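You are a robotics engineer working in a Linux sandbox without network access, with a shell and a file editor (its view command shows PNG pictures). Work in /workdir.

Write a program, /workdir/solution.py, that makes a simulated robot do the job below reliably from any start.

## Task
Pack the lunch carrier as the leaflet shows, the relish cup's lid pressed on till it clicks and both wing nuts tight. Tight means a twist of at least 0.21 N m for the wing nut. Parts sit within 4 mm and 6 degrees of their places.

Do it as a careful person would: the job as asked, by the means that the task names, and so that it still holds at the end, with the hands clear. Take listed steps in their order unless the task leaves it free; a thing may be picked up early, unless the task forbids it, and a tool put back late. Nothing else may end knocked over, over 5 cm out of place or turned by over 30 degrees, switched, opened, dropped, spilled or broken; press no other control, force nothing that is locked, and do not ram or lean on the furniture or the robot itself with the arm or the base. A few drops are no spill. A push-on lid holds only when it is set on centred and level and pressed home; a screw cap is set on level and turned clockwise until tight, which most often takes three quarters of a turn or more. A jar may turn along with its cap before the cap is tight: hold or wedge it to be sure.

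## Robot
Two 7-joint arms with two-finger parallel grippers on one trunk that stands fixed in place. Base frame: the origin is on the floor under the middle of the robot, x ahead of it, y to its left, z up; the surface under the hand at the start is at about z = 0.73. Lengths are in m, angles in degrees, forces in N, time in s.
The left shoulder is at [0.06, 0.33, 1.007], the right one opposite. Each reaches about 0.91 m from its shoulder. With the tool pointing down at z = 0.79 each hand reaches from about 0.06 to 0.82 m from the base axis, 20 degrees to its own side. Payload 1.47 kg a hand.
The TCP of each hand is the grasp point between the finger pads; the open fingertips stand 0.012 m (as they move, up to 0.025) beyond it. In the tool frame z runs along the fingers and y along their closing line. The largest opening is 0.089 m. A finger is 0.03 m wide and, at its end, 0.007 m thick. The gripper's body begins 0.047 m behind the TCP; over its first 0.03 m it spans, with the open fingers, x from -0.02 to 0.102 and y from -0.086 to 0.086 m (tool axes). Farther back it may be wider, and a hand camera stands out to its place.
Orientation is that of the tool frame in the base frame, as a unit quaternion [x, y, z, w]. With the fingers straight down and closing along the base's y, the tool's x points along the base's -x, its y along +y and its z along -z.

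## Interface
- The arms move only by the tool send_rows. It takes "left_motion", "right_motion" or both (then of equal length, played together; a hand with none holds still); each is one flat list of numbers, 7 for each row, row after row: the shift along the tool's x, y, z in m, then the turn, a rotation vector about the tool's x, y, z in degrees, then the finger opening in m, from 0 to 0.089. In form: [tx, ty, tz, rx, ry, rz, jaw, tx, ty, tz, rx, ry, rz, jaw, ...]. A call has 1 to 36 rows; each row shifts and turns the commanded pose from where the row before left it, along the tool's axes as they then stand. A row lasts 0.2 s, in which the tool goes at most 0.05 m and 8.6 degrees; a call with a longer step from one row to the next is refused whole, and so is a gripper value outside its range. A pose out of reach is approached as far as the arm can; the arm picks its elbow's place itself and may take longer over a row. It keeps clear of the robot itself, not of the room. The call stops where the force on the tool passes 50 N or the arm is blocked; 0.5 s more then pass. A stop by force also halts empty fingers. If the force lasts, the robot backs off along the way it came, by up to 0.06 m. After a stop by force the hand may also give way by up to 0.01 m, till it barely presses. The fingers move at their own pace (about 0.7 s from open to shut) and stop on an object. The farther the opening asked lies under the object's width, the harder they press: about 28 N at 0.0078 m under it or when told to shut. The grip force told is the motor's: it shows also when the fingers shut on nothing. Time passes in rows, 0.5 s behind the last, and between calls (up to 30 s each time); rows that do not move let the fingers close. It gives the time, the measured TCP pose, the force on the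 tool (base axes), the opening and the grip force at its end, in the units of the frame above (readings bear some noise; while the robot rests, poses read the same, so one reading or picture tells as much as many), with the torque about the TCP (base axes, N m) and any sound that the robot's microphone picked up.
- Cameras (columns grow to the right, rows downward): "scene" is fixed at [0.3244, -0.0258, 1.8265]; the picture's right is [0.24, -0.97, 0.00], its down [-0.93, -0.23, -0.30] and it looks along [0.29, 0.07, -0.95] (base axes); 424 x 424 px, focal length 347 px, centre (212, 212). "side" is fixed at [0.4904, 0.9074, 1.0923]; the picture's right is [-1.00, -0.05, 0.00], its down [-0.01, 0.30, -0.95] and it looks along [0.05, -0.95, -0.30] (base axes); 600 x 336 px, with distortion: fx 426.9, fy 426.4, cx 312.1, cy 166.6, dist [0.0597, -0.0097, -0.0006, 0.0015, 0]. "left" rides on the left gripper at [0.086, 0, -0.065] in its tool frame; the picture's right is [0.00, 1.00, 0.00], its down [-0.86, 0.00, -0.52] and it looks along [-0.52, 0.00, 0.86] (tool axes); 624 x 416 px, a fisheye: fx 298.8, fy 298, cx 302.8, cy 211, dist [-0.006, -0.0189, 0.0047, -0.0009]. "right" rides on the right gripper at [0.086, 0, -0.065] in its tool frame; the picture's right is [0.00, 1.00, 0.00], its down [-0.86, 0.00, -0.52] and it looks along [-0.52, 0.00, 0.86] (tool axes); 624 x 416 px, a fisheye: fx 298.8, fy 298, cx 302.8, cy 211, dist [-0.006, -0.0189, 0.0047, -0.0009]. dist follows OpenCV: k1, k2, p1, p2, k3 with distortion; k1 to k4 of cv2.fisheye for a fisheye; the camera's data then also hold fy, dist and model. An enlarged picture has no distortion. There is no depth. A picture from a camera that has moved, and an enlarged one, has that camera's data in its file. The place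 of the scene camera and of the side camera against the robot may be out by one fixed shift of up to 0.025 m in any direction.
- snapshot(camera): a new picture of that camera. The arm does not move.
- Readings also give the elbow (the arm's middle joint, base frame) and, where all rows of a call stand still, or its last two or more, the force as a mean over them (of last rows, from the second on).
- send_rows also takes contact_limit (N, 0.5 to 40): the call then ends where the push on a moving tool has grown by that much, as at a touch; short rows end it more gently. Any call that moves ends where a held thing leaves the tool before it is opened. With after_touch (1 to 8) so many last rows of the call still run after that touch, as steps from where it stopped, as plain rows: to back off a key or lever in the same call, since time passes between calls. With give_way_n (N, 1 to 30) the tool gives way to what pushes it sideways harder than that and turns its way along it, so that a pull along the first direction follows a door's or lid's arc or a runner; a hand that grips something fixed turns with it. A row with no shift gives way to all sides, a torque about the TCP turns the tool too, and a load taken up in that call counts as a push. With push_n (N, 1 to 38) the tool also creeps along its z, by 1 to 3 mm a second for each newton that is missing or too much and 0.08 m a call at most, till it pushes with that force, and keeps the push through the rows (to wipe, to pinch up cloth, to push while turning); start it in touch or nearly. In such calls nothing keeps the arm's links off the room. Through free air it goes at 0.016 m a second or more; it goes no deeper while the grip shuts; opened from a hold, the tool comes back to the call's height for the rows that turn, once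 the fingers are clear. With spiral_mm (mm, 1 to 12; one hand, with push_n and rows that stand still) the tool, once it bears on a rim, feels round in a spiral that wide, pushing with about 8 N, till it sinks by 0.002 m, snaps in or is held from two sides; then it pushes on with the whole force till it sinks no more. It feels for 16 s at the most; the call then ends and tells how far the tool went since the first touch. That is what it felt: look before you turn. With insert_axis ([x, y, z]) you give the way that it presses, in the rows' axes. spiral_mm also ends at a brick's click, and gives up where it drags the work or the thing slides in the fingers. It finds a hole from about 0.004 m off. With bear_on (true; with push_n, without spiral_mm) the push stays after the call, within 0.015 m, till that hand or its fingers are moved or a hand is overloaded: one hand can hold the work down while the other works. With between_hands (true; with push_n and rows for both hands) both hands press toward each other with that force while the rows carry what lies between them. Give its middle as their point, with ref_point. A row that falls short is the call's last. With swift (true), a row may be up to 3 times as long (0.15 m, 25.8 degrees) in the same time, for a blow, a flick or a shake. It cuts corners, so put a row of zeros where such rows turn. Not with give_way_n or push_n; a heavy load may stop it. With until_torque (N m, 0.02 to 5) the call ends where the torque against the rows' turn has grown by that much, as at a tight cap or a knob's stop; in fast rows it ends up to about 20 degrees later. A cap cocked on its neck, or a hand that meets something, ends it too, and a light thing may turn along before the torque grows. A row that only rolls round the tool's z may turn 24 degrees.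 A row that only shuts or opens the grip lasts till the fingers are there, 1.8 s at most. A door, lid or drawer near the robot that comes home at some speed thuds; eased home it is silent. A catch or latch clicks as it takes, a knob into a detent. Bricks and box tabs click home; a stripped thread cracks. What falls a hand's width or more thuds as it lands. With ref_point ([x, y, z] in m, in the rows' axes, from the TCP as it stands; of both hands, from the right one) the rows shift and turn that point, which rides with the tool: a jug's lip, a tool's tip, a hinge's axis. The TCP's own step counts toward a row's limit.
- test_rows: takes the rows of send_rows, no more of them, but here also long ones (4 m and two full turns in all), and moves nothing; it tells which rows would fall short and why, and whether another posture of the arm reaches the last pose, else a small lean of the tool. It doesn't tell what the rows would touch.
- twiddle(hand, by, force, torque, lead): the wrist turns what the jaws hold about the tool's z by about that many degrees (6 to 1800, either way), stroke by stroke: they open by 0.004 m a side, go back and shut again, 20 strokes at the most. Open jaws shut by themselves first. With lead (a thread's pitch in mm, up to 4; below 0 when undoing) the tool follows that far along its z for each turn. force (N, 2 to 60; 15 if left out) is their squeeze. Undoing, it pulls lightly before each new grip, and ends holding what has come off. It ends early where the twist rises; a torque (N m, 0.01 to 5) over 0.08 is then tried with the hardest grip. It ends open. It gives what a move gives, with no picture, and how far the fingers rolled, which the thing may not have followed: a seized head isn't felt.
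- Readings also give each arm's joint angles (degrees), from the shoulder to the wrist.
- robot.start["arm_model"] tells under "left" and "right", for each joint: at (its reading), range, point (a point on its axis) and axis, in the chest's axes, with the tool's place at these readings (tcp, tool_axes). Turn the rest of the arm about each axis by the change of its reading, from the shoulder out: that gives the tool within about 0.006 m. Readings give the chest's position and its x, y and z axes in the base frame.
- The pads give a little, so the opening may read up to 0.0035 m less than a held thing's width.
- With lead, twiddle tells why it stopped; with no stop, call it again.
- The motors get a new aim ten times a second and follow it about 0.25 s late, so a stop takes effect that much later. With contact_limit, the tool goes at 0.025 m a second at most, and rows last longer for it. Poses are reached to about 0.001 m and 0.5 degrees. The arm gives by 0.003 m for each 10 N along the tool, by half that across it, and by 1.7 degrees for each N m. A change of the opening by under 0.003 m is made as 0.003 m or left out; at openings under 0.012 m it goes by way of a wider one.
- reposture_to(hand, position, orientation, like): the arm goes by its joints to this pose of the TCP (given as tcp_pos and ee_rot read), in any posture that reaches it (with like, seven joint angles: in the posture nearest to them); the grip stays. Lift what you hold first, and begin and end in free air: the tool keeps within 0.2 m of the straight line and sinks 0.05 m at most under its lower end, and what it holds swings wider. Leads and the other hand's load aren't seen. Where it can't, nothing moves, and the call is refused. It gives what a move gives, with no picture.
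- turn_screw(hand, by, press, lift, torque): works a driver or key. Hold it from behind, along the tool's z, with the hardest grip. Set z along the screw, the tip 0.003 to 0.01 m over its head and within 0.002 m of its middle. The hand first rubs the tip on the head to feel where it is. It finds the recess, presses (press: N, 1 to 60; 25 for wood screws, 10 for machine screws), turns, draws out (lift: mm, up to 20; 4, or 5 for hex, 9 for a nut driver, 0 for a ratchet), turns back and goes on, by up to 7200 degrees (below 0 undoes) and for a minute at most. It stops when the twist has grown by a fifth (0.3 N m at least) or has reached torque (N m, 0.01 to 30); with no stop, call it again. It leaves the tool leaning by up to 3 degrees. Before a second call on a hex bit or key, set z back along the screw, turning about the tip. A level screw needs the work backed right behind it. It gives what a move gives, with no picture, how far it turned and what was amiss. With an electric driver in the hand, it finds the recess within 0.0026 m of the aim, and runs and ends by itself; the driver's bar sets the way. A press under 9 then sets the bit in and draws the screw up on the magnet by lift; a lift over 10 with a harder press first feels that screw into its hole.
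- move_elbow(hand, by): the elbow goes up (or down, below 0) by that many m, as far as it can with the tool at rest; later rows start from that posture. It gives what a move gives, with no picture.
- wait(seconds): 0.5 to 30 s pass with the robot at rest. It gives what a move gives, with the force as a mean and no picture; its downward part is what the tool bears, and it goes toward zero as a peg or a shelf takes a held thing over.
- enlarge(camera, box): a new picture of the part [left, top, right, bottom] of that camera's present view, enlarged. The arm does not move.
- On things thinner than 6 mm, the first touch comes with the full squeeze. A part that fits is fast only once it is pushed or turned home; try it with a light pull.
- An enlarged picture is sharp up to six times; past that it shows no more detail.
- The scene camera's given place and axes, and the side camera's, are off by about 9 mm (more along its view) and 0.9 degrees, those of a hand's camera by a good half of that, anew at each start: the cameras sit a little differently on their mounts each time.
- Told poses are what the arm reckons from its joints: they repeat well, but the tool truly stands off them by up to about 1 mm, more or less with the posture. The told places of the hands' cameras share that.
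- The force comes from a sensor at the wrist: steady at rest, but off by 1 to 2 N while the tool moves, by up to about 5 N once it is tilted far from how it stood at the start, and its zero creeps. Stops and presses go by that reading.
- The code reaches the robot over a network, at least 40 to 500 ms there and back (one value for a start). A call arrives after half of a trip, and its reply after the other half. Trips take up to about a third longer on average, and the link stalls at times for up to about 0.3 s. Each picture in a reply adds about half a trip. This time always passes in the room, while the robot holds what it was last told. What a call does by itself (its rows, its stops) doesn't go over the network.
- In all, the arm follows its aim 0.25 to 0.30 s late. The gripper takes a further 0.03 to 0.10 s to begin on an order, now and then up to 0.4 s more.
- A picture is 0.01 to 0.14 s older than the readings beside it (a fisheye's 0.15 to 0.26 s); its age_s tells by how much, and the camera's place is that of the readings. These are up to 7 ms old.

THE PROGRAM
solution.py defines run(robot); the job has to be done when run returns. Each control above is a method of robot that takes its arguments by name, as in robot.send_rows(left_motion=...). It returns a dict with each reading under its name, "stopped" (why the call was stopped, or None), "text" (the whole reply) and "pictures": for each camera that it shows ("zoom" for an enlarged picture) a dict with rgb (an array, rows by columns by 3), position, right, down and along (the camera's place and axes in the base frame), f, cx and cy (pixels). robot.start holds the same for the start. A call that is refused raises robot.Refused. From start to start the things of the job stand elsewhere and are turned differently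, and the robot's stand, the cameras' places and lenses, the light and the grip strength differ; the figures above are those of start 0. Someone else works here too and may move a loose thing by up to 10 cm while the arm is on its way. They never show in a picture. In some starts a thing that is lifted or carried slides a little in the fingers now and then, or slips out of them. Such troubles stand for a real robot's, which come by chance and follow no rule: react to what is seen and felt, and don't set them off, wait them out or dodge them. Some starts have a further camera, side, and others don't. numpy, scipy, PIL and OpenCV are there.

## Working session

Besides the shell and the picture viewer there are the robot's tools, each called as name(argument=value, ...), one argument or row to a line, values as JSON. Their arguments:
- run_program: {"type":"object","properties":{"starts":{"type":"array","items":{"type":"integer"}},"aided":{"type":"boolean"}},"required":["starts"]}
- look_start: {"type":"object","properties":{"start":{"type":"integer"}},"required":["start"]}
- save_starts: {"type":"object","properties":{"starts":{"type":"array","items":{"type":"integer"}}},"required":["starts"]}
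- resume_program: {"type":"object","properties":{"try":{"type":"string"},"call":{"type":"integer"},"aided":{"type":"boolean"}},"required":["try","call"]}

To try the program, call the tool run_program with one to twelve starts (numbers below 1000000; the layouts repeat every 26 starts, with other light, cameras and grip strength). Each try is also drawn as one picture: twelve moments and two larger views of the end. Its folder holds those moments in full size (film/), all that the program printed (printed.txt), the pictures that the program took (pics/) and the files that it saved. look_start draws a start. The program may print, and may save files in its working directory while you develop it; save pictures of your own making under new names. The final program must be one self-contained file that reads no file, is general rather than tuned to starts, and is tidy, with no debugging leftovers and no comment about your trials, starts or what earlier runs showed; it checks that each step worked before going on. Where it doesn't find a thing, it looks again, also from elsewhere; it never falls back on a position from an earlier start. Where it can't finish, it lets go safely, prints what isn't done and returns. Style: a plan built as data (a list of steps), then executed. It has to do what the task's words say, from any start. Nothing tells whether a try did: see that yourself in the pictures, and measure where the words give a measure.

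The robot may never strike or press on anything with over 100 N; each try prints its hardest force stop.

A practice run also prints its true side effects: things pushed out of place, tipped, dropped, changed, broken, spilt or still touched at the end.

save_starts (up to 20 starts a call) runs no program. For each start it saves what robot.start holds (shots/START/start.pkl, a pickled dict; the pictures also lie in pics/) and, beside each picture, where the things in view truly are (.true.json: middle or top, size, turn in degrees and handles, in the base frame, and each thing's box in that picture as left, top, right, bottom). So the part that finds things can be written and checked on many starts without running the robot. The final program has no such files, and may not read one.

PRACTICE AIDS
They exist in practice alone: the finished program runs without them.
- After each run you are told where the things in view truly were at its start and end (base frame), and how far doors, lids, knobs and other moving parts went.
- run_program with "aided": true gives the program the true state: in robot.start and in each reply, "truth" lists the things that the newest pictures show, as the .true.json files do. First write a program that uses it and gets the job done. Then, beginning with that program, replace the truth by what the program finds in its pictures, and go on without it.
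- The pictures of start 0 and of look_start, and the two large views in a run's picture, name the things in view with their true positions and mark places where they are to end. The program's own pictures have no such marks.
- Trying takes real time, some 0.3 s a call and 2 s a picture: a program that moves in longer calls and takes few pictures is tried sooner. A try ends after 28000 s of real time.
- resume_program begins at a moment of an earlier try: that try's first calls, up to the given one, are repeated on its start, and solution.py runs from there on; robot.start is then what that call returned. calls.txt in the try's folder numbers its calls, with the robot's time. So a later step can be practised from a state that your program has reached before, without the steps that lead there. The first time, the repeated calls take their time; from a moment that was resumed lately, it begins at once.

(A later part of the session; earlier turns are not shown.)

View /tmp/m.png

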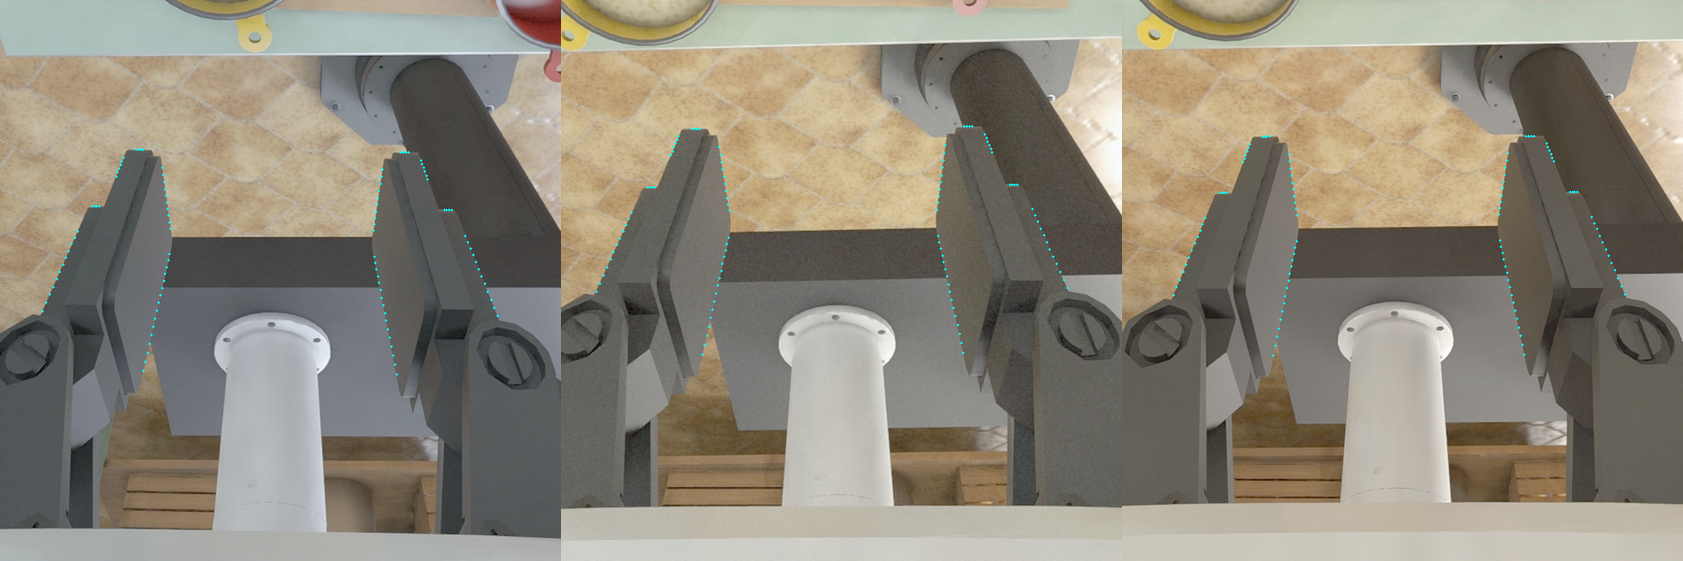

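```bash
cd /workdir; ls; wc -l src/*; cat build.sh; cat src/10_geometry.py src/20_gripper.py src/25_parts.py
```

```text
__pycache__
build.sh
dev
pics
runs
shots
solution.py
src
start0
  228 src/10_geometry.py
   37 src/20_gripper.py
  164 src/25_parts.py
  217 src/30_vision.py
  145 src/35_finding.py
  239 src/40_hand.py
   91 src/45_grips.py
  630 src/50_job.py
   63 src/60_plan.py
 1814 total
#!/bin/bash
# usage: build.sh [dev files...]  -> solution.py
cd /workdir; cat src/*.py "$@" > solution.py; python -m py_compile solution.py && wc -l solution.py
import contextlib
import functools
import itertools
import re
from dataclasses import dataclass

import cv2
import numpy as np
from scipy.spatial.transform import Rotation

MM = 0.001
X, Y, Z = np.eye(3)


# ---------------------------------------------------------------- geometry

def unit(v):
    return np.asarray(v, float) / (np.linalg.norm(v, axis=-1, keepdims=True) + 1e-12)


def rot(axis, degrees):
    return Rotation.from_rotvec(unit(axis) * degrees, degrees=True).as_matrix()


def pose(place=(0, 0, 0), axes=np.eye(3)):
    T = np.eye(4)
    T[:3, :3], T[:3, 3] = axes, place
    return T


def turn(axis, degrees):
    return pose(axes=rot(axis, degrees))


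def inv(T):
    return pose(-T[:3, :3].T @ T[:3, 3], T[:3, :3].T)


def carry(T, points):
    return np.asarray(points, float) @ T[:3, :3].T + T[:3, 3]


def shifted(T, by):
    return pose(by) @ T


def twist(v):
    return pose(v[:3], Rotation.from_rotvec(v[3:]).as_matrix())


def untwist(T):
    return np.r_[T[:3, 3], Rotation.from_matrix(T[:3, :3]).as_rotvec()]


def gap(A, B):
    """Distance (m) and angle (degrees) between two poses."""
    v = untwist(inv(A) @ B)
    return np.linalg.norm(v[:3]), np.degrees(np.linalg.norm(v[3:]))


def angle_between(a, b):
    return np.degrees(np.arccos(np.clip(unit(a) @ unit(b), -1, 1)))


def wrap(degrees, period=360):
    return (degrees + period / 2) % period - period / 2


def yaw_of(T):
    return np.degrees(np.arctan2(T[1, 0], T[0, 0]))


def tilt_of(T):
    return np.degrees(np.arccos(np.clip(T[2, 2], -1, 1)))


def level(place, yaw):
    return pose(place, rot(Z, yaw))


def levelled(T):
    return level(T[:3, 3], yaw_of(T))


def flat(v):
    return np.array([v[0], v[1], 0.0])


def blend(A, B, share):
    v = untwist(inv(A) @ B)
    return A @ twist(v * share)


def leeway(shift, rise, tilt, yaw):
    """How far a fit may leave its guess, in mm and degrees of the thing's own axes."""
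    return np.r_[np.array([shift, shift, rise]) * MM, np.radians([tilt, tilt, yaw])] + 1e-7


def grid(*axes):
    return np.stack(np.meshgrid(*axes, indexing="ij"), -1).reshape(-1, len(axes))


def span(half, step):
    n = int(round(half / step))
    return np.arange(-n, n + 1) * step


class Convex:
    """A convex solid: the points with normals @ point <= offsets."""

    def __init__(self, normals, offsets):
        self.normals, self.offsets = normals, offsets

    def blocks(self, eye, points):
        rays = points - eye
        rates = rays @ self.normals.T + 1e-12
        cuts = (self.offsets - self.normals @ eye) / rates
        enter, leave = np.where(rates < 0, cuts, 0).max(1), np.where(rates > 0, cuts, 1).min(1)
        return (np.minimum(leave, 1) - np.maximum(enter, 0)) * np.linalg.norm(rays, axis=1) > 0.4 * MM


class Box(Convex):
    """A solid box, given by its ranges in mm."""

    def __init__(self, x, y, z):
        self.low, self.high = np.sort(np.array([x, y, z], float) * MM, axis=1).T
        super().__init__(np.vstack([np.eye(3), -np.eye(3)]), np.r_[self.high, -self.low])

    def distance(self, points):
        out = np.maximum(self.low - points, points - self.high)
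        return np.linalg.norm(np.maximum(out, 0), axis=1) + np.minimum(out.max(1), 0)

    def skin(self, step=6 * MM):
        points = grid(*[np.linspace(a, b, int((b - a) / step) + 2) for a, b in zip(self.low, self.high)])
        return points[self.distance(points) > -1e-6]


class Plate(Convex):
    """A convex polygon in the xz plane, with a thickness to both sides; given in mm."""

    def __init__(self, corners, half):
        self.corners = np.array([(x, y, z) for y in (-half, half) for x, z in corners]) * MM
        ring = self.corners[:len(corners)]
        normals = unit(np.cross(np.roll(ring, -1, 0) - ring, Y))
        normals *= np.sign(((ring - ring.mean(0)) * normals).sum(1))[:, None]
        super().__init__(np.vstack([normals, Y, -Y]), np.r_[(normals * ring).sum(1), half * MM, half * MM])

    def skin(self):
        return self.corners


class Drum:
    """A solid upright cylinder, given in mm."""

    def __init__(self, radius, z, x=0):
        self.radius, self.z, self.centre = radius * MM, np.array(z) * MM, np.array([x * MM, 0])

    def blocks(self, eye, points):
        rays = points - eye + 1e-12
        start = eye[:2] - self.centre
        a, b = (rays[:, :2] ** 2).sum(1), rays[:, :2] @ start
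        root = np.sqrt(np.maximum(b * b - a * (start @ start - self.radius ** 2), 0))
        ends = np.sort((self.z[:, None] - eye[2]) / rays[:, 2], axis=0)
        enter, leave = np.maximum((-b - root) / a, ends[0]), np.minimum((-b + root) / a, ends[1])
        return (np.minimum(leave, 1) - np.maximum(enter, 0)) * np.linalg.norm(rays, axis=1) > 0.4 * MM

    def skin(self, step=6 * MM):
        a = np.linspace(0, 2 * np.pi, int(2 * np.pi * self.radius / step) + 4, endpoint=False)
        ring = self.centre + self.radius * np.c_[np.cos(a), np.sin(a)]
        heights = np.linspace(*self.z, int(np.ptp(self.z) / step) + 2)
        return np.vstack([np.c_[ring, np.full(len(a), z)] for z in heights])


class Bowl(Drum):
    """A drum that can be seen into from above, within the inner radius and down to its floor."""

    def __init__(self, radius, z, inner, floor):
        super().__init__(radius, z)
        self.inner, self.floor = inner * MM, floor * MM

    def blocks(self, eye, points):
        mouth = eye + (points - eye) * (self.z[1] - eye[2]) / (points[:, 2:] - eye[2] + 1e-12)
        within = np.maximum(np.hypot(*mouth[:, :2].T), np.hypot(*points[:, :2].T)) < self.inner
        return super().blocks(eye, points) & ~(within & (points[:, 2] > self.floor))


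def hidden(solids, eye, points):
    out = np.zeros(len(points), bool)
    for solid in solids:
        out |= solid.blocks(eye, points)
    return out


# Outlines are arrays with a row for each point: its place, then its tangent. They are given in mm.

def arc(centre, radius, n, start=0, end=360):
    a = np.radians(start + (np.arange(n) + 0.5) * (end - start) / n)
    out = np.c_[np.cos(a), np.sin(a), 0 * a]
    return np.c_[(centre + radius * out) * MM, np.cross(Z, out)]


def line(a, b, n):
    a, b = np.array(a, float), np.array(b, float)
    return np.c_[(a + (np.arange(n)[:, None] + 0.5) / n * (b - a)) * MM, np.tile(unit(b - a), (n, 1))]


def flanks(eye, x, radius, z, n):
    """The two side lines of an upright cylinder, as seen from eye."""
    to = eye[:2] / MM - (x, 0)
    far = np.linalg.norm(to)
    if far < 1.5 * radius:
        return np.zeros((0, 6))
    angles = np.arctan2(to[1], to[0]) + np.array([-1, 1]) * np.arccos(radius / far)
    feet = [(x + radius * np.cos(a), radius * np.sin(a)) for a in angles]
    return np.vstack([line((*foot, z[0]), (*foot, z[1]), n) for foot in feet])


def near_arc(eye, radius, z, n):
    """The part of a circle round the z axis that faces the eye."""
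    far = np.hypot(*eye[:2]) / MM
    if far < 1.15 * radius:
        return np.zeros((0, 6))
    middle, half = np.degrees(np.arctan2(eye[1], eye[0])), np.degrees(np.arccos(radius / far))
    return arc((0, 0, z), radius, n, middle - half, middle + half)


def placed(T, outline):
    return np.c_[carry(T, outline[:, :3]), outline[:, 3:] @ T[:3, :3].T]


# ---------------------------------------------------------------- the gripper

WIDE_OPEN = 0.089
CAMERA_MOUNT = pose((0.0864, 0, -0.0644), rot(Y, -31.15) @ rot(Z, 90))


def fingertip(opening):
    """How far the fingertips stand beyond the TCP; the linkage draws them back as it opens."""
    return np.sqrt(0.055 ** 2 - (opening / 2 - 0.0089) ** 2) - 0.0305


def finger_solids(opening, margin=0.0):
    inner, tip, m = opening / 2 / MM, fingertip(opening) / MM, margin
    return [Box((-wide - m, wide + m), (side * (inner + near - m), side * (inner + far + m)), (back, tip - short + m))
            for side in (-1, 1)
            for wide, near, far, back, short in ((15.8, 0, 7, tip - 40, 0), (8, 0, 14, tip - 40, 10),
                                                 (17, 0, 23, -50, 37), (12, 0, 44, -85, 52))]


BODY_SOLIDS = [Box((-24, 24), (-53, 53), (-75, -46)), Box((-31, 31), (-53, 53), (-115, -75)),
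               Box((-42, 42), (-53, 53), (-200, -115)), Box((-59, -30), (-20, 20), (-125, -76))]
CAMERA_SOLIDS = [Box((70, 112), (-20, 20), (-100, -52)), Box((30, 80), (-12, 12), (-135, -80))]


def finger_outline(opening):
    """The edges of the fingers that the hand's own camera sees against the background."""
    tip, parts = fingertip(opening) / MM - 0.2, []
    for side in (-1, 1):
        def at(x, out, back):
            return x, side * (opening / 2 / MM + out), tip - back

        parts += [line(at(-14.6, 0.05, 3), at(-14.6, 0.05, 33), 16), line(at(15.8, 3, 1), at(15.8, 5.2, 1), 4),
                  line(at(15.8, 7.06, 3), at(15.8, 7.06, 10), 6), line(at(-11, 0.05, 0), at(11, 0.05, 0), 10),
                  line(at(7.6, 14.1, 16), at(7.6, 14.1, 35), 12), line(at(7.6, 11.5, 9.87), at(7.6, 13.5, 9.87), 4)]
    return np.vstack(parts)


# ---------------------------------------------------------------- the parts (own axes: z up from the foot, in mm)

SIDES = (-1, 1)
ROD_X, ROD_TOP = 74, 200


class Shape:
    """What a part looks like. plan is a flat outline by which it is searched for, period its symmetry in degrees
    (0 if it is round), patch some points of its own colour, grain (mm) the size of its details, and lying the
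    poses in which it can rest on a level top other than upright."""

    period, colour, solids, grain, lying = 180, None, [], 2.0, []
    marks = np.zeros((1, 3))

    @property
    def leeway(self):
        return leeway(4, 4, 3, 4 if self.period else 0)

    def edges(self, eye):
        return self.plan

    def outline(self, eye):
        edges = self.edges(eye)
        return edges[~hidden(self.solids, eye, edges[:, :3])]

    def skin(self):
        return np.vstack([solid.skin() for solid in self.solids])


class Rod(Shape):
    """The threaded end of a rod, with its axes at the tip."""

    name, period, grain, leeway = "rod", 0, 0.3, leeway(1, 1, 0, 0)
    profile = [(2, 0), (2.45, -1)] + [ring for k in range(1, 7) for ring in ((3.02, -k - 0.5), (2.55, -k - 1))]

    def edges(self, eye):
        front = np.degrees(np.arctan2(eye[1], eye[0]))
        if angle_between(eye, Z) < 60:
            return np.vstack([arc((0, 0, 0), 2, 20), arc((0, 0, -1.8), 3.03, 12, front + 100, front + 260),
                              flanks(eye, 0, 3.03, (-13, -3), 7), flanks(eye, 0, 3, (-40, -17), 4),
                              near_arc(eye, 3, -13.8, 6)])
        across = rot(Z, front) @ Y
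        teeth = [line(s * r * across + z * Z, s * r2 * across + z2 * Z, 5 if z == 0 else 1)
                 for s in SIDES for (r, z), (r2, z2) in zip(self.profile, self.profile[1:])]
        top = front if eye[2] < 0 else front + 180
        return np.vstack(teeth + [arc((0, 0, 0), 2, 14, top - 70, top + 70)]
                         + [arc((0, 0, z), r, 3, front - 60, front + 60) for r, z in self.profile[2::2]])


class Frame(Shape):
    name, leeway = "frame", leeway(4, 1, 0, 4)
    plan = np.vstack([arc((0, 0, 3), 60, 20, a, a + 140) for a in (20, 200)]
                     + [line((s * 62, t * 13, 3), (s * 85, t * 13, 3), 6) for s in SIDES for t in SIDES]
                     + [line((s * 86, -11, 3), (s * 86, 11, 3), 6) for s in SIDES])
    solids = ([Drum(59.5, (0, 2.5)), Box((-85.5, 85.5), (-12.5, 12.5), (0, 2.5))]
              + [Drum(2.7, (0, ROD_TOP), s * ROD_X) for s in SIDES])

    def edges(self, eye):
        return np.vstack([self.plan] + [flanks(eye, s * ROD_X, 3, (15, ROD_TOP - 2), 10) for s in SIDES])


class Pan(Shape):
    marks = grid([-ROD_X, ROD_X], [0], [28]) * MM
    plan = np.vstack([arc((0, 0, 41), 56.1, 44), arc((0, 0, 41), 52.1, 44)]
                     + [arc((s * ROD_X, 0, 34), 4.12, 12) for s in SIDES]
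                     + [arc((s * ROD_X, 0, 34), 10.97, 16, 90 * (1 - s) - 115, 90 * (1 - s) + 115) for s in SIDES]
                     + [line((s * 58, t * 8.9, 34), (s * 66, t * 8.9, 34), 3) for s in SIDES for t in SIDES])
    patch = np.vstack([arc((s * ROD_X, 0, 34), 7.5, 12) for s in SIDES])[:, :3]
    solids = ([Bowl(55.6, (4, 40.7), 52, 6), Drum(51, (0, 4))] + [Drum(10.7, (28, 33.8), s * ROD_X) for s in SIDES]
              + [Box((s * 55, s * 70), (-8.7, 8.7), (28, 33.8)) for s in SIDES])

    def __init__(self, name, colour):
        self.name, self.colour = name, colour

    def edges(self, eye):
        return np.vstack([self.plan, flanks(eye, 0, 55.7, (8, 26), 4), near_arc(eye, 55.7, 4.4, 12)])


class Cup(Shape):
    name, period, colour = "relish cup", 0, (150, 50, 80)
    plan = np.vstack([arc((0, 0, 24), 22.95, 32), arc((0, 0, 24), 20.4, 32)])
    patch = arc((0, 0, 20), 9, 16)[:, :3]
    solids = [Drum(22.8, (1, 23.8))]

    def edges(self, eye):
        return np.vstack([self.plan, flanks(eye, 0, 23, (4, 22), 6), near_arc(eye, 23, 2, 16)])


class CupLid(Shape):
    name, period, colour = "relish cup lid", 0, (210, 95, 30)
    plan = arc((0, 0, 11.1), 26.45, 48)
    patch = arc((0, 0, 12), 14, 16)[:, :3]
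    solids = [Drum(26.2, (0, 10.9))]

    def edges(self, eye):
        return np.vstack([self.plan, flanks(eye, 0, 26.5, (1, 10), 4), near_arc(eye, 26.5, 0, 20)])


class PanLid(Shape):
    name, period, colour = "pan lid", 0, (200, 190, 170)
    plan = arc((0, 0, 7.9), 55.9, 64)
    patch = arc((0, 0, 8), 38, 24)[:, :3]
    solids = [Drum(55.5, (4, 7.7)), Drum(51, (0, 4)), Drum(10.5, (8, 24)), Drum(12.2, (24, 26.8))]

    def edges(self, eye):
        return np.vstack([self.plan, arc((0, 0, 27), 12.4, 24), flanks(eye, 0, 10.7, (10, 22), 4),
                          near_arc(eye, 10.7, 8.7, 12)])


class Handle(Shape):
    name, colour = "handle", (140, 75, 55)
    lying = [turn(X, droop) @ pose((0, 33 * MM, 12 * MM), rot(X, 90)) for droop in (0, 9, 18, -12)]
    marks = grid([-ROD_X, ROD_X], [0], [31]) * MM
    plan = np.vstack([line((-84, s * 12, 35), (84, s * 12, 35), 28) for s in SIDES]
                     + [line((s * 85.9, -11, 35), (s * 85.9, 11, 35), 8) for s in SIDES]
                     + [arc((s * ROD_X, 0, 35), 4, 16) for s in SIDES])
    patch = line((-16, 0, 73), (16, 0, 73), 12)[:, :3]
    solids = ([Box((-85.7, 85.7), (-11.8, 11.8), (31, 34.8)), Box((-20.5, 20.5), (-5.5, 5.5), (66.5, 77.5)),
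               Box((-32, 32), (-2.5, 2.5), (69, 75))]
              + [Box((s * 81, s * 85.7), (-11.8, 11.8), (0, 31)) for s in SIDES]
              + [Drum(2.6, (35, 70), s * 30) for s in SIDES])

    def edges(self, eye):
        to = eye / MM - (0, 0, 72)
        angles = np.arctan2(to[2], to[1]) + np.array(SIDES) * np.arccos(min(1, 7.4 / np.hypot(*to[1:])))
        wood = [line((-12, y, 72 + z), (12, y, 72 + z), 8) for y, z in 7.4 * np.c_[np.cos(angles), np.sin(angles)]]
        for s in SIDES:
            middle = np.degrees(np.arctan2(to[1], -to[2])) + 180 * (s * to[0] > 21)
            end = pose((s * 21.4 * MM, 0, 72 * MM), rot(Y, 90))
            wood.append(placed(end, arc(0, 6.3, 14, middle - 65, middle + 65)))
        face = np.sign(to[1]) * 11.9
        side = [line((-79, face, 31), (79, face, 31), 20)] + [line((s * x, face, 2), (s * x, face, 29), 6)
                                                              for s in SIDES for x in (81.9, 85.9)]
        posts = [flanks(eye, s * 30, 2.9, (42, 62), 4) for s in SIDES]
        return np.vstack([self.plan] + wood + posts + (side if abs(unit(to)[1]) > 0.6 else []))


class Nut(Shape):
    colour, grain, leeway = (145, 105, 35), 0.9, leeway(4, 4, 5, 10)
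    lying = [pose((0, 9.5 * MM, 7 * MM), rot(X, 90) @ rot(Z, roll)) for roll in (-17, 0, 17)]
    wing = [(4.6, 0.3), (11, 0.3), (16, 7.1), (16, 16.3), (14.3, 18.7), (10.8, 18.7), (8.3, 17.1), (4.6, 7.6)]
    patch = grid([-13, -11, -9, 9, 11, 13], [0], [7, 10, 13]) * MM

    def __init__(self, name):
        self.name = name
        self.solids = [Drum(6.85, (0.1, 8.9))] + [Plate([(s * x * 0.99, z) for x, z in self.wing], 1.75) for s in SIDES]
        self.fixed = np.vstack(
            [arc((0, 0, z), 7, 8, a, a + 130) for z in (0, 9) for a in (25, 205)]
            + [line((s * a[0], y, a[1]), (s * b[0], y, b[1]), n) for s in SIDES for y in (-1.88, 1.88)
               for a, b, n in zip(self.wing, self.wing[1:], (2, 5, 6, 1, 2, 1, 6))]
            + [line((s * 6.75, y, 1), (s * 6.75, y, 8), 3) for s in SIDES for y in (-1.95, 1.95)])

    def edges(self, eye):
        return np.vstack([self.fixed, flanks(eye, 0, 7, (0.5, 8.5), 4)] + [arc((0, 0, z), 3.27, 12) for z in (0, 9)])


ROD, FRAME, CUP, CUP_LID, PAN_LID, HANDLE = Rod(), Frame(), Cup(), CupLid(), PanLid(), Handle()
NUTS = [Nut("first wing nut"), Nut("second wing nut")]
BLUE, YELLOW = Pan("blue pan", (40, 60, 140)), Pan("yellow pan", (215, 165, 35))
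GREEN, RED = Pan("green pan", (60, 120, 70)), Pan("red pan", (160, 40, 35))
PANS = [BLUE, YELLOW, GREEN, RED]
```

```bash
cd /workdir; cat src/30_vision.py
```

```text
# ---------------------------------------------------------------- pictures and model fitting

def sample(image, pixels):
    flat_pixels = np.clip(pixels.reshape(-1, 2), -9, 9999).astype(np.float32)
    count = len(flat_pixels)
    rows = np.resize(flat_pixels, (count // 1024 + 1, 1024, 2))
    values = cv2.remap(image, rows, None, cv2.INTER_LINEAR, borderMode=cv2.BORDER_REPLICATE)
    return values.reshape(-1, *image.shape[2:])[:count].reshape(*pixels.shape[:-1], *image.shape[2:])


def edge_field(image, blur):
    """Edge directions as doubled angles, of length near 1 on clear edges and near 0 elsewhere."""
    image = cv2.GaussianBlur(image, (0, 0), max(0.5, blur / 2))
    gx, gy = (cv2.Sobel(image, cv2.CV_32F, *d, scale=1 / 8) for d in ((1, 0), (0, 1)))
    xx, yy, xy = (cv2.GaussianBlur(v.sum(2), (0, 0), blur) for v in (gx * gx, gy * gy, gx * gy))
    return np.dstack([xx - yy, 2 * xy]) / (xx + yy + 9 / max(1, blur) ** 1.5)[..., None]


def doubled(n):
    return np.stack([n[..., 0] ** 2 - n[..., 1] ** 2, 2 * n[..., 0] * n[..., 1]], -1)


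def peaks(scores, count, apart):
    """The (row, column) of the highest few peaks of a map."""
    scores, found = scores.copy(), []
    for _ in range(count):
        row, column = np.unravel_index(scores.argmax(), scores.shape)
        found.append((row, column))
        cv2.circle(scores, (int(column), int(row)), apart, -9, -1)
    return found


class View:
    """A hand camera's picture, with the poses of the tool and the camera when it was taken."""

    def __init__(self, picture, mount, opening):
        axes = Rotation.from_matrix(np.c_[picture["right"], picture["down"], picture["along"]]).as_matrix()
        self.tool = pose(picture["position"], axes) @ inv(CAMERA_MOUNT)
        self.camera = self.tool @ mount
        self.opening = opening
        self.rgb = picture["rgb"]
        self.focal = np.array([picture["f"], picture.get("fy", picture["f"])])
        self.centre = np.array([picture["cx"], picture["cy"]]) - 0.5
        self.lens = picture["dist"] if picture.get("model") == "fisheye" else None
        self.size = np.array(self.rgb.shape[1::-1])
        self.image = cv2.GaussianBlur(16 * np.sqrt(self.rgb.astype(np.float32) + 4), (0, 0), 0.8)
        self.fields, self.screens = {}, []

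    @property
    def eye(self):
        return self.camera[:3, 3]

    def project(self, points):
        p = carry(inv(self.camera), points)
        if self.lens is None:
            return self.centre + self.focal * p[..., :2] / np.maximum(p[..., 2:], 1e-4)
        r = np.linalg.norm(p[..., :2], axis=-1, keepdims=True) + 1e-12
        a = np.arctan2(r, p[..., 2:])
        bent = a * np.polyval([*self.lens[::-1], 1], np.minimum(a, 1.5) ** 2)
        return self.centre + self.focal * p[..., :2] / r * bent

    def scale(self, point):
        """Pixels for each metre at a point."""
        return self.focal[0] / np.linalg.norm(point - self.eye)

    def inside(self, pixels, border=3):
        return ((pixels > border) & (pixels < self.size - border)).all(-1)

    def behind_hand(self, points):
        back = inv(self.tool)
        solids = finger_solids(self.opening, 0.5) + BODY_SOLIDS[:2]
        return hidden(solids, carry(back, self.eye), carry(back, points))

    def clear(self, points, own=None):
        """Which points are in the picture, and behind neither the hand nor a screen (shape, pose) other than own."""
        keep = self.inside(self.project(points)) & ~self.behind_hand(points)
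        for shape, at in self.screens:
            if shape is not own:
                keep &= ~hidden(shape.solids, carry(inv(at), self.eye), carry(inv(at), points))
        return keep

    def normals(self, outline):
        pixels = self.project(outline[..., :3])
        along = unit(self.project(outline[..., :3] + 1e-4 * outline[..., 3:]) - pixels)
        return pixels, along[..., ::-1] * (1, -1)

    def colour(self, points):
        """The middle colour of those points that are in sight, or None."""
        points = points[self.clear(points)]
        return np.median(sample(self.rgb, self.project(points)), axis=0) if len(points) > 2 else None

    def field(self, blur):
        blur = round(2 * max(blur, 0.5)) / 2
        if blur not in self.fields:
            self.fields[blur] = edge_field(self.image, blur)
        return self.fields[blur]

    def agreement(self, outline, blur):
        """For each outline point, how well the picture has an edge along it (1 at best, 0 by chance)."""
        pixels, n = self.normals(outline)
        return (sample(self.field(blur), pixels) * doubled(n)).sum(-1) * self.inside(pixels)

    def edges(self, outline, reach):
        """The clearest near edge across each outline point: its pixel, the normal, and whether there is one."""
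        pixels, n = self.normals(outline)
        steps = span(reach + 1, 0.5)
        across = pixels[:, None] + steps[:, None] * n[:, None]
        profile = sum(sample(self.image, across + k * n[:, None, ::-1] * (1, -1)) for k in (-1.5, 0, 1.5)) / 3
        slope = np.linalg.norm(profile[:, 2:] - profile[:, :-2], axis=2)
        before, here, after, steps = slope[:, :-2], slope[:, 1:-1], slope[:, 2:], steps[2:-2]
        merit = np.where((here >= before) & (here > after) & (here > 2), np.sqrt(here), 0)
        merit = merit * np.exp(-(steps / reach) ** 2)
        best = np.arange(len(outline)), merit.argmax(1)
        bend = np.minimum(before[best] - 2 * here[best] + after[best], -1e-6)
        offset = steps[best[1]] + np.clip(0.25 * (before[best] - after[best]) / bend, -0.5, 0.5)
        return pixels + offset[:, None] * n, n, (merit[best] > 0) & self.inside(pixels)


def solve(misses, x, sigma, soft):
    """Robust Gauss-Newton: makes misses(x) (pixels) small, while x stays within about sigma of zero."""
    for _ in range(5):
        r = misses(x)
        slopes = np.column_stack([(misses(x + 1e-6 * e) - r) / 1e-6 for e in np.eye(len(x))])
        weighted = slopes.T / (1 + (r / soft) ** 2)
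        x = x - np.linalg.solve(weighted @ slopes + np.diag(sigma ** -2.0), weighted @ r + x * sigma ** -2.0)
    return x


def seen_outline(shape, T, view):
    outline = shape.outline(carry(inv(T), view.eye))
    return outline[view.clear(carry(T, outline[:, :3]), shape)]


def match(shape, T, views):
    """How well the views show the shape at T: near 1 if they do, near 0 if not."""
    parts = [v.agreement(placed(T, seen_outline(shape, T, v)), 1) for v in views]
    values = np.concatenate(parts)
    return values.sum() / max(len(values), 30)


def refine(shape, guess, views, sigma, reaches=(2.0, 1.2, 0.7, 0.4)):
    """Draws a pose onto the edges in the views; reaches are the search widths in mm, round by round."""
    x = np.zeros(6)
    for reach in reaches:
        T, marks = guess @ twist(x), []
        for view in views:
            outline = seen_outline(shape, T, view)
            if len(outline) > 5:
                width = max(2.0, reach * MM * view.scale(carry(T, outline[:, :3].mean(0))))
                pixels, n, found = view.edges(placed(T, outline), width)
                marks.append((view, outline[found, :3], pixels[found], n[found]))
        if not marks:
            break

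        def misses(v):
            at = guess @ twist(v)
            return np.concatenate([((w.project(carry(at, p)) - q) * n).sum(1) for w, p, q, n in marks])

        x = solve(misses, x, sigma, max(0.7, width / 4))
    return guess @ twist(x)


def search(shape, poses, shifts, view, blur, keep=4, points=100):
    """Tries each pose at each shift and gives the best few that differ; blur (mm) is how loosely they must fit."""
    found = []
    for T in poses:
        middle = shifted(T, shifts.mean(0))
        outline = shape.outline(carry(inv(middle), view.eye))
        if np.ptp(shifts, axis=0).max() < 0.05:
            outline = seen_outline(shape, middle, view)
        if len(outline) < 8:
            continue
        outline = placed(T, outline[np.linspace(0, len(outline) - 1, min(points, len(outline))).astype(int)])
        width = blur * MM * view.scale(outline[:, :3].mean(0) + shifts.mean(0))
        scores = view.agreement(outline + np.c_[shifts, 0 * shifts][:, None], width).mean(1)
        for _ in range(keep):
            i = scores.argmax()
            found.append((scores[i], shifted(T, shifts[i])))
            scores[np.linalg.norm(shifts - shifts[i], axis=1) < 4 * blur * MM] = -1
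    best = []
    for _, T in sorted(found, key=lambda f: -f[0]):
        if all(gap(T, B)[0] > 3 * blur * MM or gap(T, B)[1] > 25 for B in best):
            best.append(T)
        if len(best) == keep:
            break
    return best


def find_mount(views):
    """The camera's true place on the hand, from the fingers in its pictures; and how well they fit."""
    outlines = [placed(view.tool, finger_outline(view.opening)) for view in views]
    mount, offset = CAMERA_MOUNT, np.zeros(3)
    for half, step in ((24 * MM, 3 * MM), (3 * MM, 0.75 * MM)):
        shifts = offset + grid(*[span(half, step)] * 3)
        scores = 0
        for view, outline in zip(views, outlines):
            view.camera = view.tool @ CAMERA_MOUNT
            moves = np.c_[shifts @ view.tool[:3, :3].T, 0 * shifts][:, None]
            scores = scores + view.agreement(outline - moves, 0.5 * step * view.scale(view.tool[:3, 3])).mean(1)
        offset = shifts[np.argmax(scores)]
    x, rough = np.zeros(6), shifted(CAMERA_MOUNT, offset)

    def misses(v):
        for view in views:
            view.camera = view.tool @ rough @ twist(v)
        return np.concatenate([((view.project(outline[:, :3]) - q) * n).sum(1) * found
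                               for view, outline, (q, n, found) in zip(views, outlines, marks)])

    for reach in (8, 5, 3, 2):
        for view in views:
            view.camera = view.tool @ rough @ twist(x)
        marks = [view.edges(outline, reach) for view, outline in zip(views, outlines)]
        x = solve(misses, x, leeway(10, 10, 0.6, 0.6), max(0.7, reach / 4))
    found = np.concatenate([m[2] for m in marks])
    return rough @ twist(x), np.mean(found & (np.abs(misses(x)) < 0.8))
```

```bash
cd /workdir; cat src/35_finding.py
```

```text
# ---------------------------------------------------------------- finding parts

TABLE_Z, BOARD_Z = 0.730, 0.738
CELL = 1.5 * MM
UPRIGHT = np.eye(4)


def overhead(view, z):
    """The table's width round the camera as a map on the plane at height z: its points and their pixels."""
    xs, ys = np.arange(0.36, 0.96, CELL), view.eye[1] + span(0.45, CELL)
    points = np.dstack([*np.meshgrid(xs, ys), np.full((len(ys), len(xs)), z)])
    return points, view.project(points)


def tint(rgb):
    logs = np.log(np.asarray(rgb, float) + 12)
    return logs - logs.mean(-1, keepdims=True)


def right_colour(shape, T, view):
    seen = None if shape.colour is None else view.colour(carry(T, shape.patch))
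    if seen is None:
        return shape.colour is None
    rivals = PANS if shape in PANS else [shape]
    off = {rival: np.linalg.norm(tint(seen) - tint(rival.colour)) for rival in rivals}
    return off[shape] < 0.6 and off[shape] == min(off.values())


def turned(shape, rest, step):
    """A way to rest, in each of the directions that look different."""
    period = (shape.period or step) if rest is UPRIGHT else 360
    return [turn(Z, yaw) @ rest for yaw in np.arange(0, period, step)]


def best_fit(shape, guesses, view, reaches):
    """The best of the guesses once each is drawn onto the picture, the earlier one if in doubt: (match, pose)."""
    best = 0, None
    while guesses:
        before = best
        for T in guesses:
            T = refine(shape, T, [view], shape.leeway, reaches)
            if (score := match(shape, T, [view])) > best[0] + 0.015:
                best = score, T
        guesses = [] if best is before else [best[1]]
    return best


def spot(shape, view, z, rests=(UPRIGHT,)):
    """Searches a whole picture for a part at about the height z, in one of some like ways to rest: (match, pose)."""
    rest = rests[0]
    plan = shape.plan if rest is UPRIGHT else shape.outline(carry(inv(rest), Z))
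    heights = carry(rest, plan[:, :3])[:, 2]
    layers, maps = np.round(heights / 0.012), {}
    for layer in np.unique(layers):
        points, pixels = overhead(view, z + heights[layers == layer].mean())
        maps[layer] = edge_field(sample(view.image, pixels), 1.5) * view.inside(pixels)[..., None]
    half, scores = int(0.1 / CELL), -1
    for T in turned(shape, rest, 5):
        total = 0
        for layer, edges in maps.items():
            outline = placed(T, plan[layers == layer])
            column, row = np.round(outline[:, :2] / CELL).astype(int).T + half
            stencil = np.zeros((2 * half + 1, 2 * half + 1, 2), np.float32)
            np.add.at(stencil, (row, column), -doubled(outline[:, 3:5]) / len(plan))
            total += sum(cv2.filter2D(edges[..., k], -1, stencil[..., k], borderType=cv2.BORDER_CONSTANT) for k in (0, 1))
        scores = np.maximum(scores, total)
    shifts = grid(span(3 * MM, 1.5 * MM), span(3 * MM, 1.5 * MM), [0])
    guesses = [T for at in peaks(scores, 6, 16) for rest in rests for T in
               search(shape, [shifted(T, (*points[at][:2], z)) for T in turned(shape, rest, 4)], shifts, view, 1.5, keep=1)]
    return best_fit(shape, [T for T in guesses if right_colour(shape, T, view)], view, (4, 3, 2, 1.5, 1))


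def brass_blobs(view):
    """Places on the table where something small is yellower than its surroundings, the likeliest first."""
    points, pixels = overhead(view, BOARD_Z + 7 * MM)
    yellow = tint(sample(cv2.GaussianBlur(view.rgb, (0, 0), 0.8), pixels)) @ (0.3, 0.7, -1.0)
    levels = np.clip(80 * yellow + 80, 0, 255).astype(np.uint8)
    ground = cv2.morphologyEx(cv2.medianBlur(levels, 5), cv2.MORPH_OPEN,
                              cv2.getStructuringElement(cv2.MORPH_ELLIPSE, (21, 21)))
    scores = cv2.GaussianBlur((levels.astype(np.float32) - ground) * view.inside(pixels, 8), (0, 0), 4)
    blobs = [points[at] for at in peaks(scores, 30, 16) if scores[at] > 5]
    return [p for p in blobs if 0.41 < p[0] < 0.87 and view.clear(p + 0.004 * grid(span(1, 1), span(1, 1), [0])).all()]


def nut_near(nut, point, view, reach):
    """Fits a nut, upright or on its side, within reach (mm) of a point: (match, pose)."""
    shifts = grid(span(reach * MM, 1 * MM), span(reach * MM, 1 * MM), [0])
    foot = (*point[:2], BOARD_Z)
    guesses = [T for rest in [UPRIGHT] + nut.lying for T in
               search(nut, [shifted(T, foot) for T in turned(nut, rest, 10)], shifts, view, 1.0, keep=2, points=60)]
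    return best_fit(nut, guesses, view, (2, 1.5, 1, 0.7, 0.4))


def lying_near(shape, guess, view):
    """Fits a part that lies on its side about as guessed, however it droops: (match, pose)."""
    middle = carry(guess, shape.skin.mean(0))
    shifts = grid(span(9, 1.5), span(9, 1.5), (-8, -4, 0)) * MM
    poses = [level((*middle[:2], BOARD_Z), yaw_of(guess) + off) @ rest for off in span(3, 3) for rest in shape.lying]
    return best_fit(shape, [guess] + search(shape, poses, shifts, view, 1.0, keep=6), view, (4, 3, 2, 1.2, 0.7, 0.4))


def near_fit(shape, guess, view, reach, any_yaw=False):
    """Fits a part that is within reach (mm, and as many degrees) of a guess: (match, pose)."""
    step = min(reach / 4, shape.grain)
    angles = [0] if not shape.period else span(90, 5) if any_yaw else span(reach, reach / 3)
    turns = [pose(guess[:3, 3], rot(Z, a) @ guess[:3, :3]) for a in angles]
    shifts = grid(span(reach, step), span(reach, step), [0]) * MM
    guesses = search(shape, turns, shifts, view, step / 2)
    return best_fit(shape, [guess] + guesses, view, shape.grain * np.array([1.5, 1, 0.6, 0.35, 0.2]))


def hold_fit(shape, guess, view):
    """Fits a part in the fingers, where it may have slid or swung between the pads: (match, pose)."""
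    pinch = view.tool @ pose((fingertip(view.opening) - 5 * MM) * Z)
    swung = [pinch @ turn(Y, a) @ turn(X, b) @ inv(pinch) @ guess for a, b in grid(span(18, 3), span(4, 4))]
    slides = grid(span(8, 1), [0], span(8, 1)) * shape.grain * MM @ view.tool[:3, :3].T
    guesses = search(shape, swung, slides, view, shape.grain / 2, points=60)
    return best_fit(shape, [guess] + guesses, view, shape.grain * np.array([2, 1.5, 1, 0.6, 0.35, 0.2]))


def rod_near(tip, view, reach):
    """Fits a rod's tip that is seen within reach (mm) of a guess, without trying to tell its distance."""
    across = unit(np.cross(Z, view.eye - tip[:3, 3]))
    plane = np.array([across, np.cross(across, unit(view.eye - tip[:3, 3]))])
    guesses = search(ROD, [tip], grid(span(reach, 0.15), span(reach, 0.15)) @ plane * MM, view, 0.15, points=90)
    return best_fit(ROD, guesses, view, (0.3, 0.18, 0.1, 0.06))


def frame_from(guess, sightings):
    """The frame's pose that fits lines of sight (side, eye, a point on it) to its rod tips; and the worst miss."""
    def at(x):
        return level(guess[:3, 3] + x[:3], yaw_of(guess) + np.degrees(x[3]))

    def misses(x):
        return np.concatenate([np.cross(rod_tip(at(x), side)[:3, 3] - eye, unit(point - eye))
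                               for side, eye, point in sightings]) / (0.2 * MM)

    x = solve(misses, np.zeros(4), np.array([0.02, 0.02, 0.7 * MM, 0.2]), soft=10)
    return at(x), np.abs(misses(x)).max() * 0.2 * MM


def rod_tip(frame, side):
    return frame @ pose((side * ROD_X * MM, 0, ROD_TOP * MM))
```

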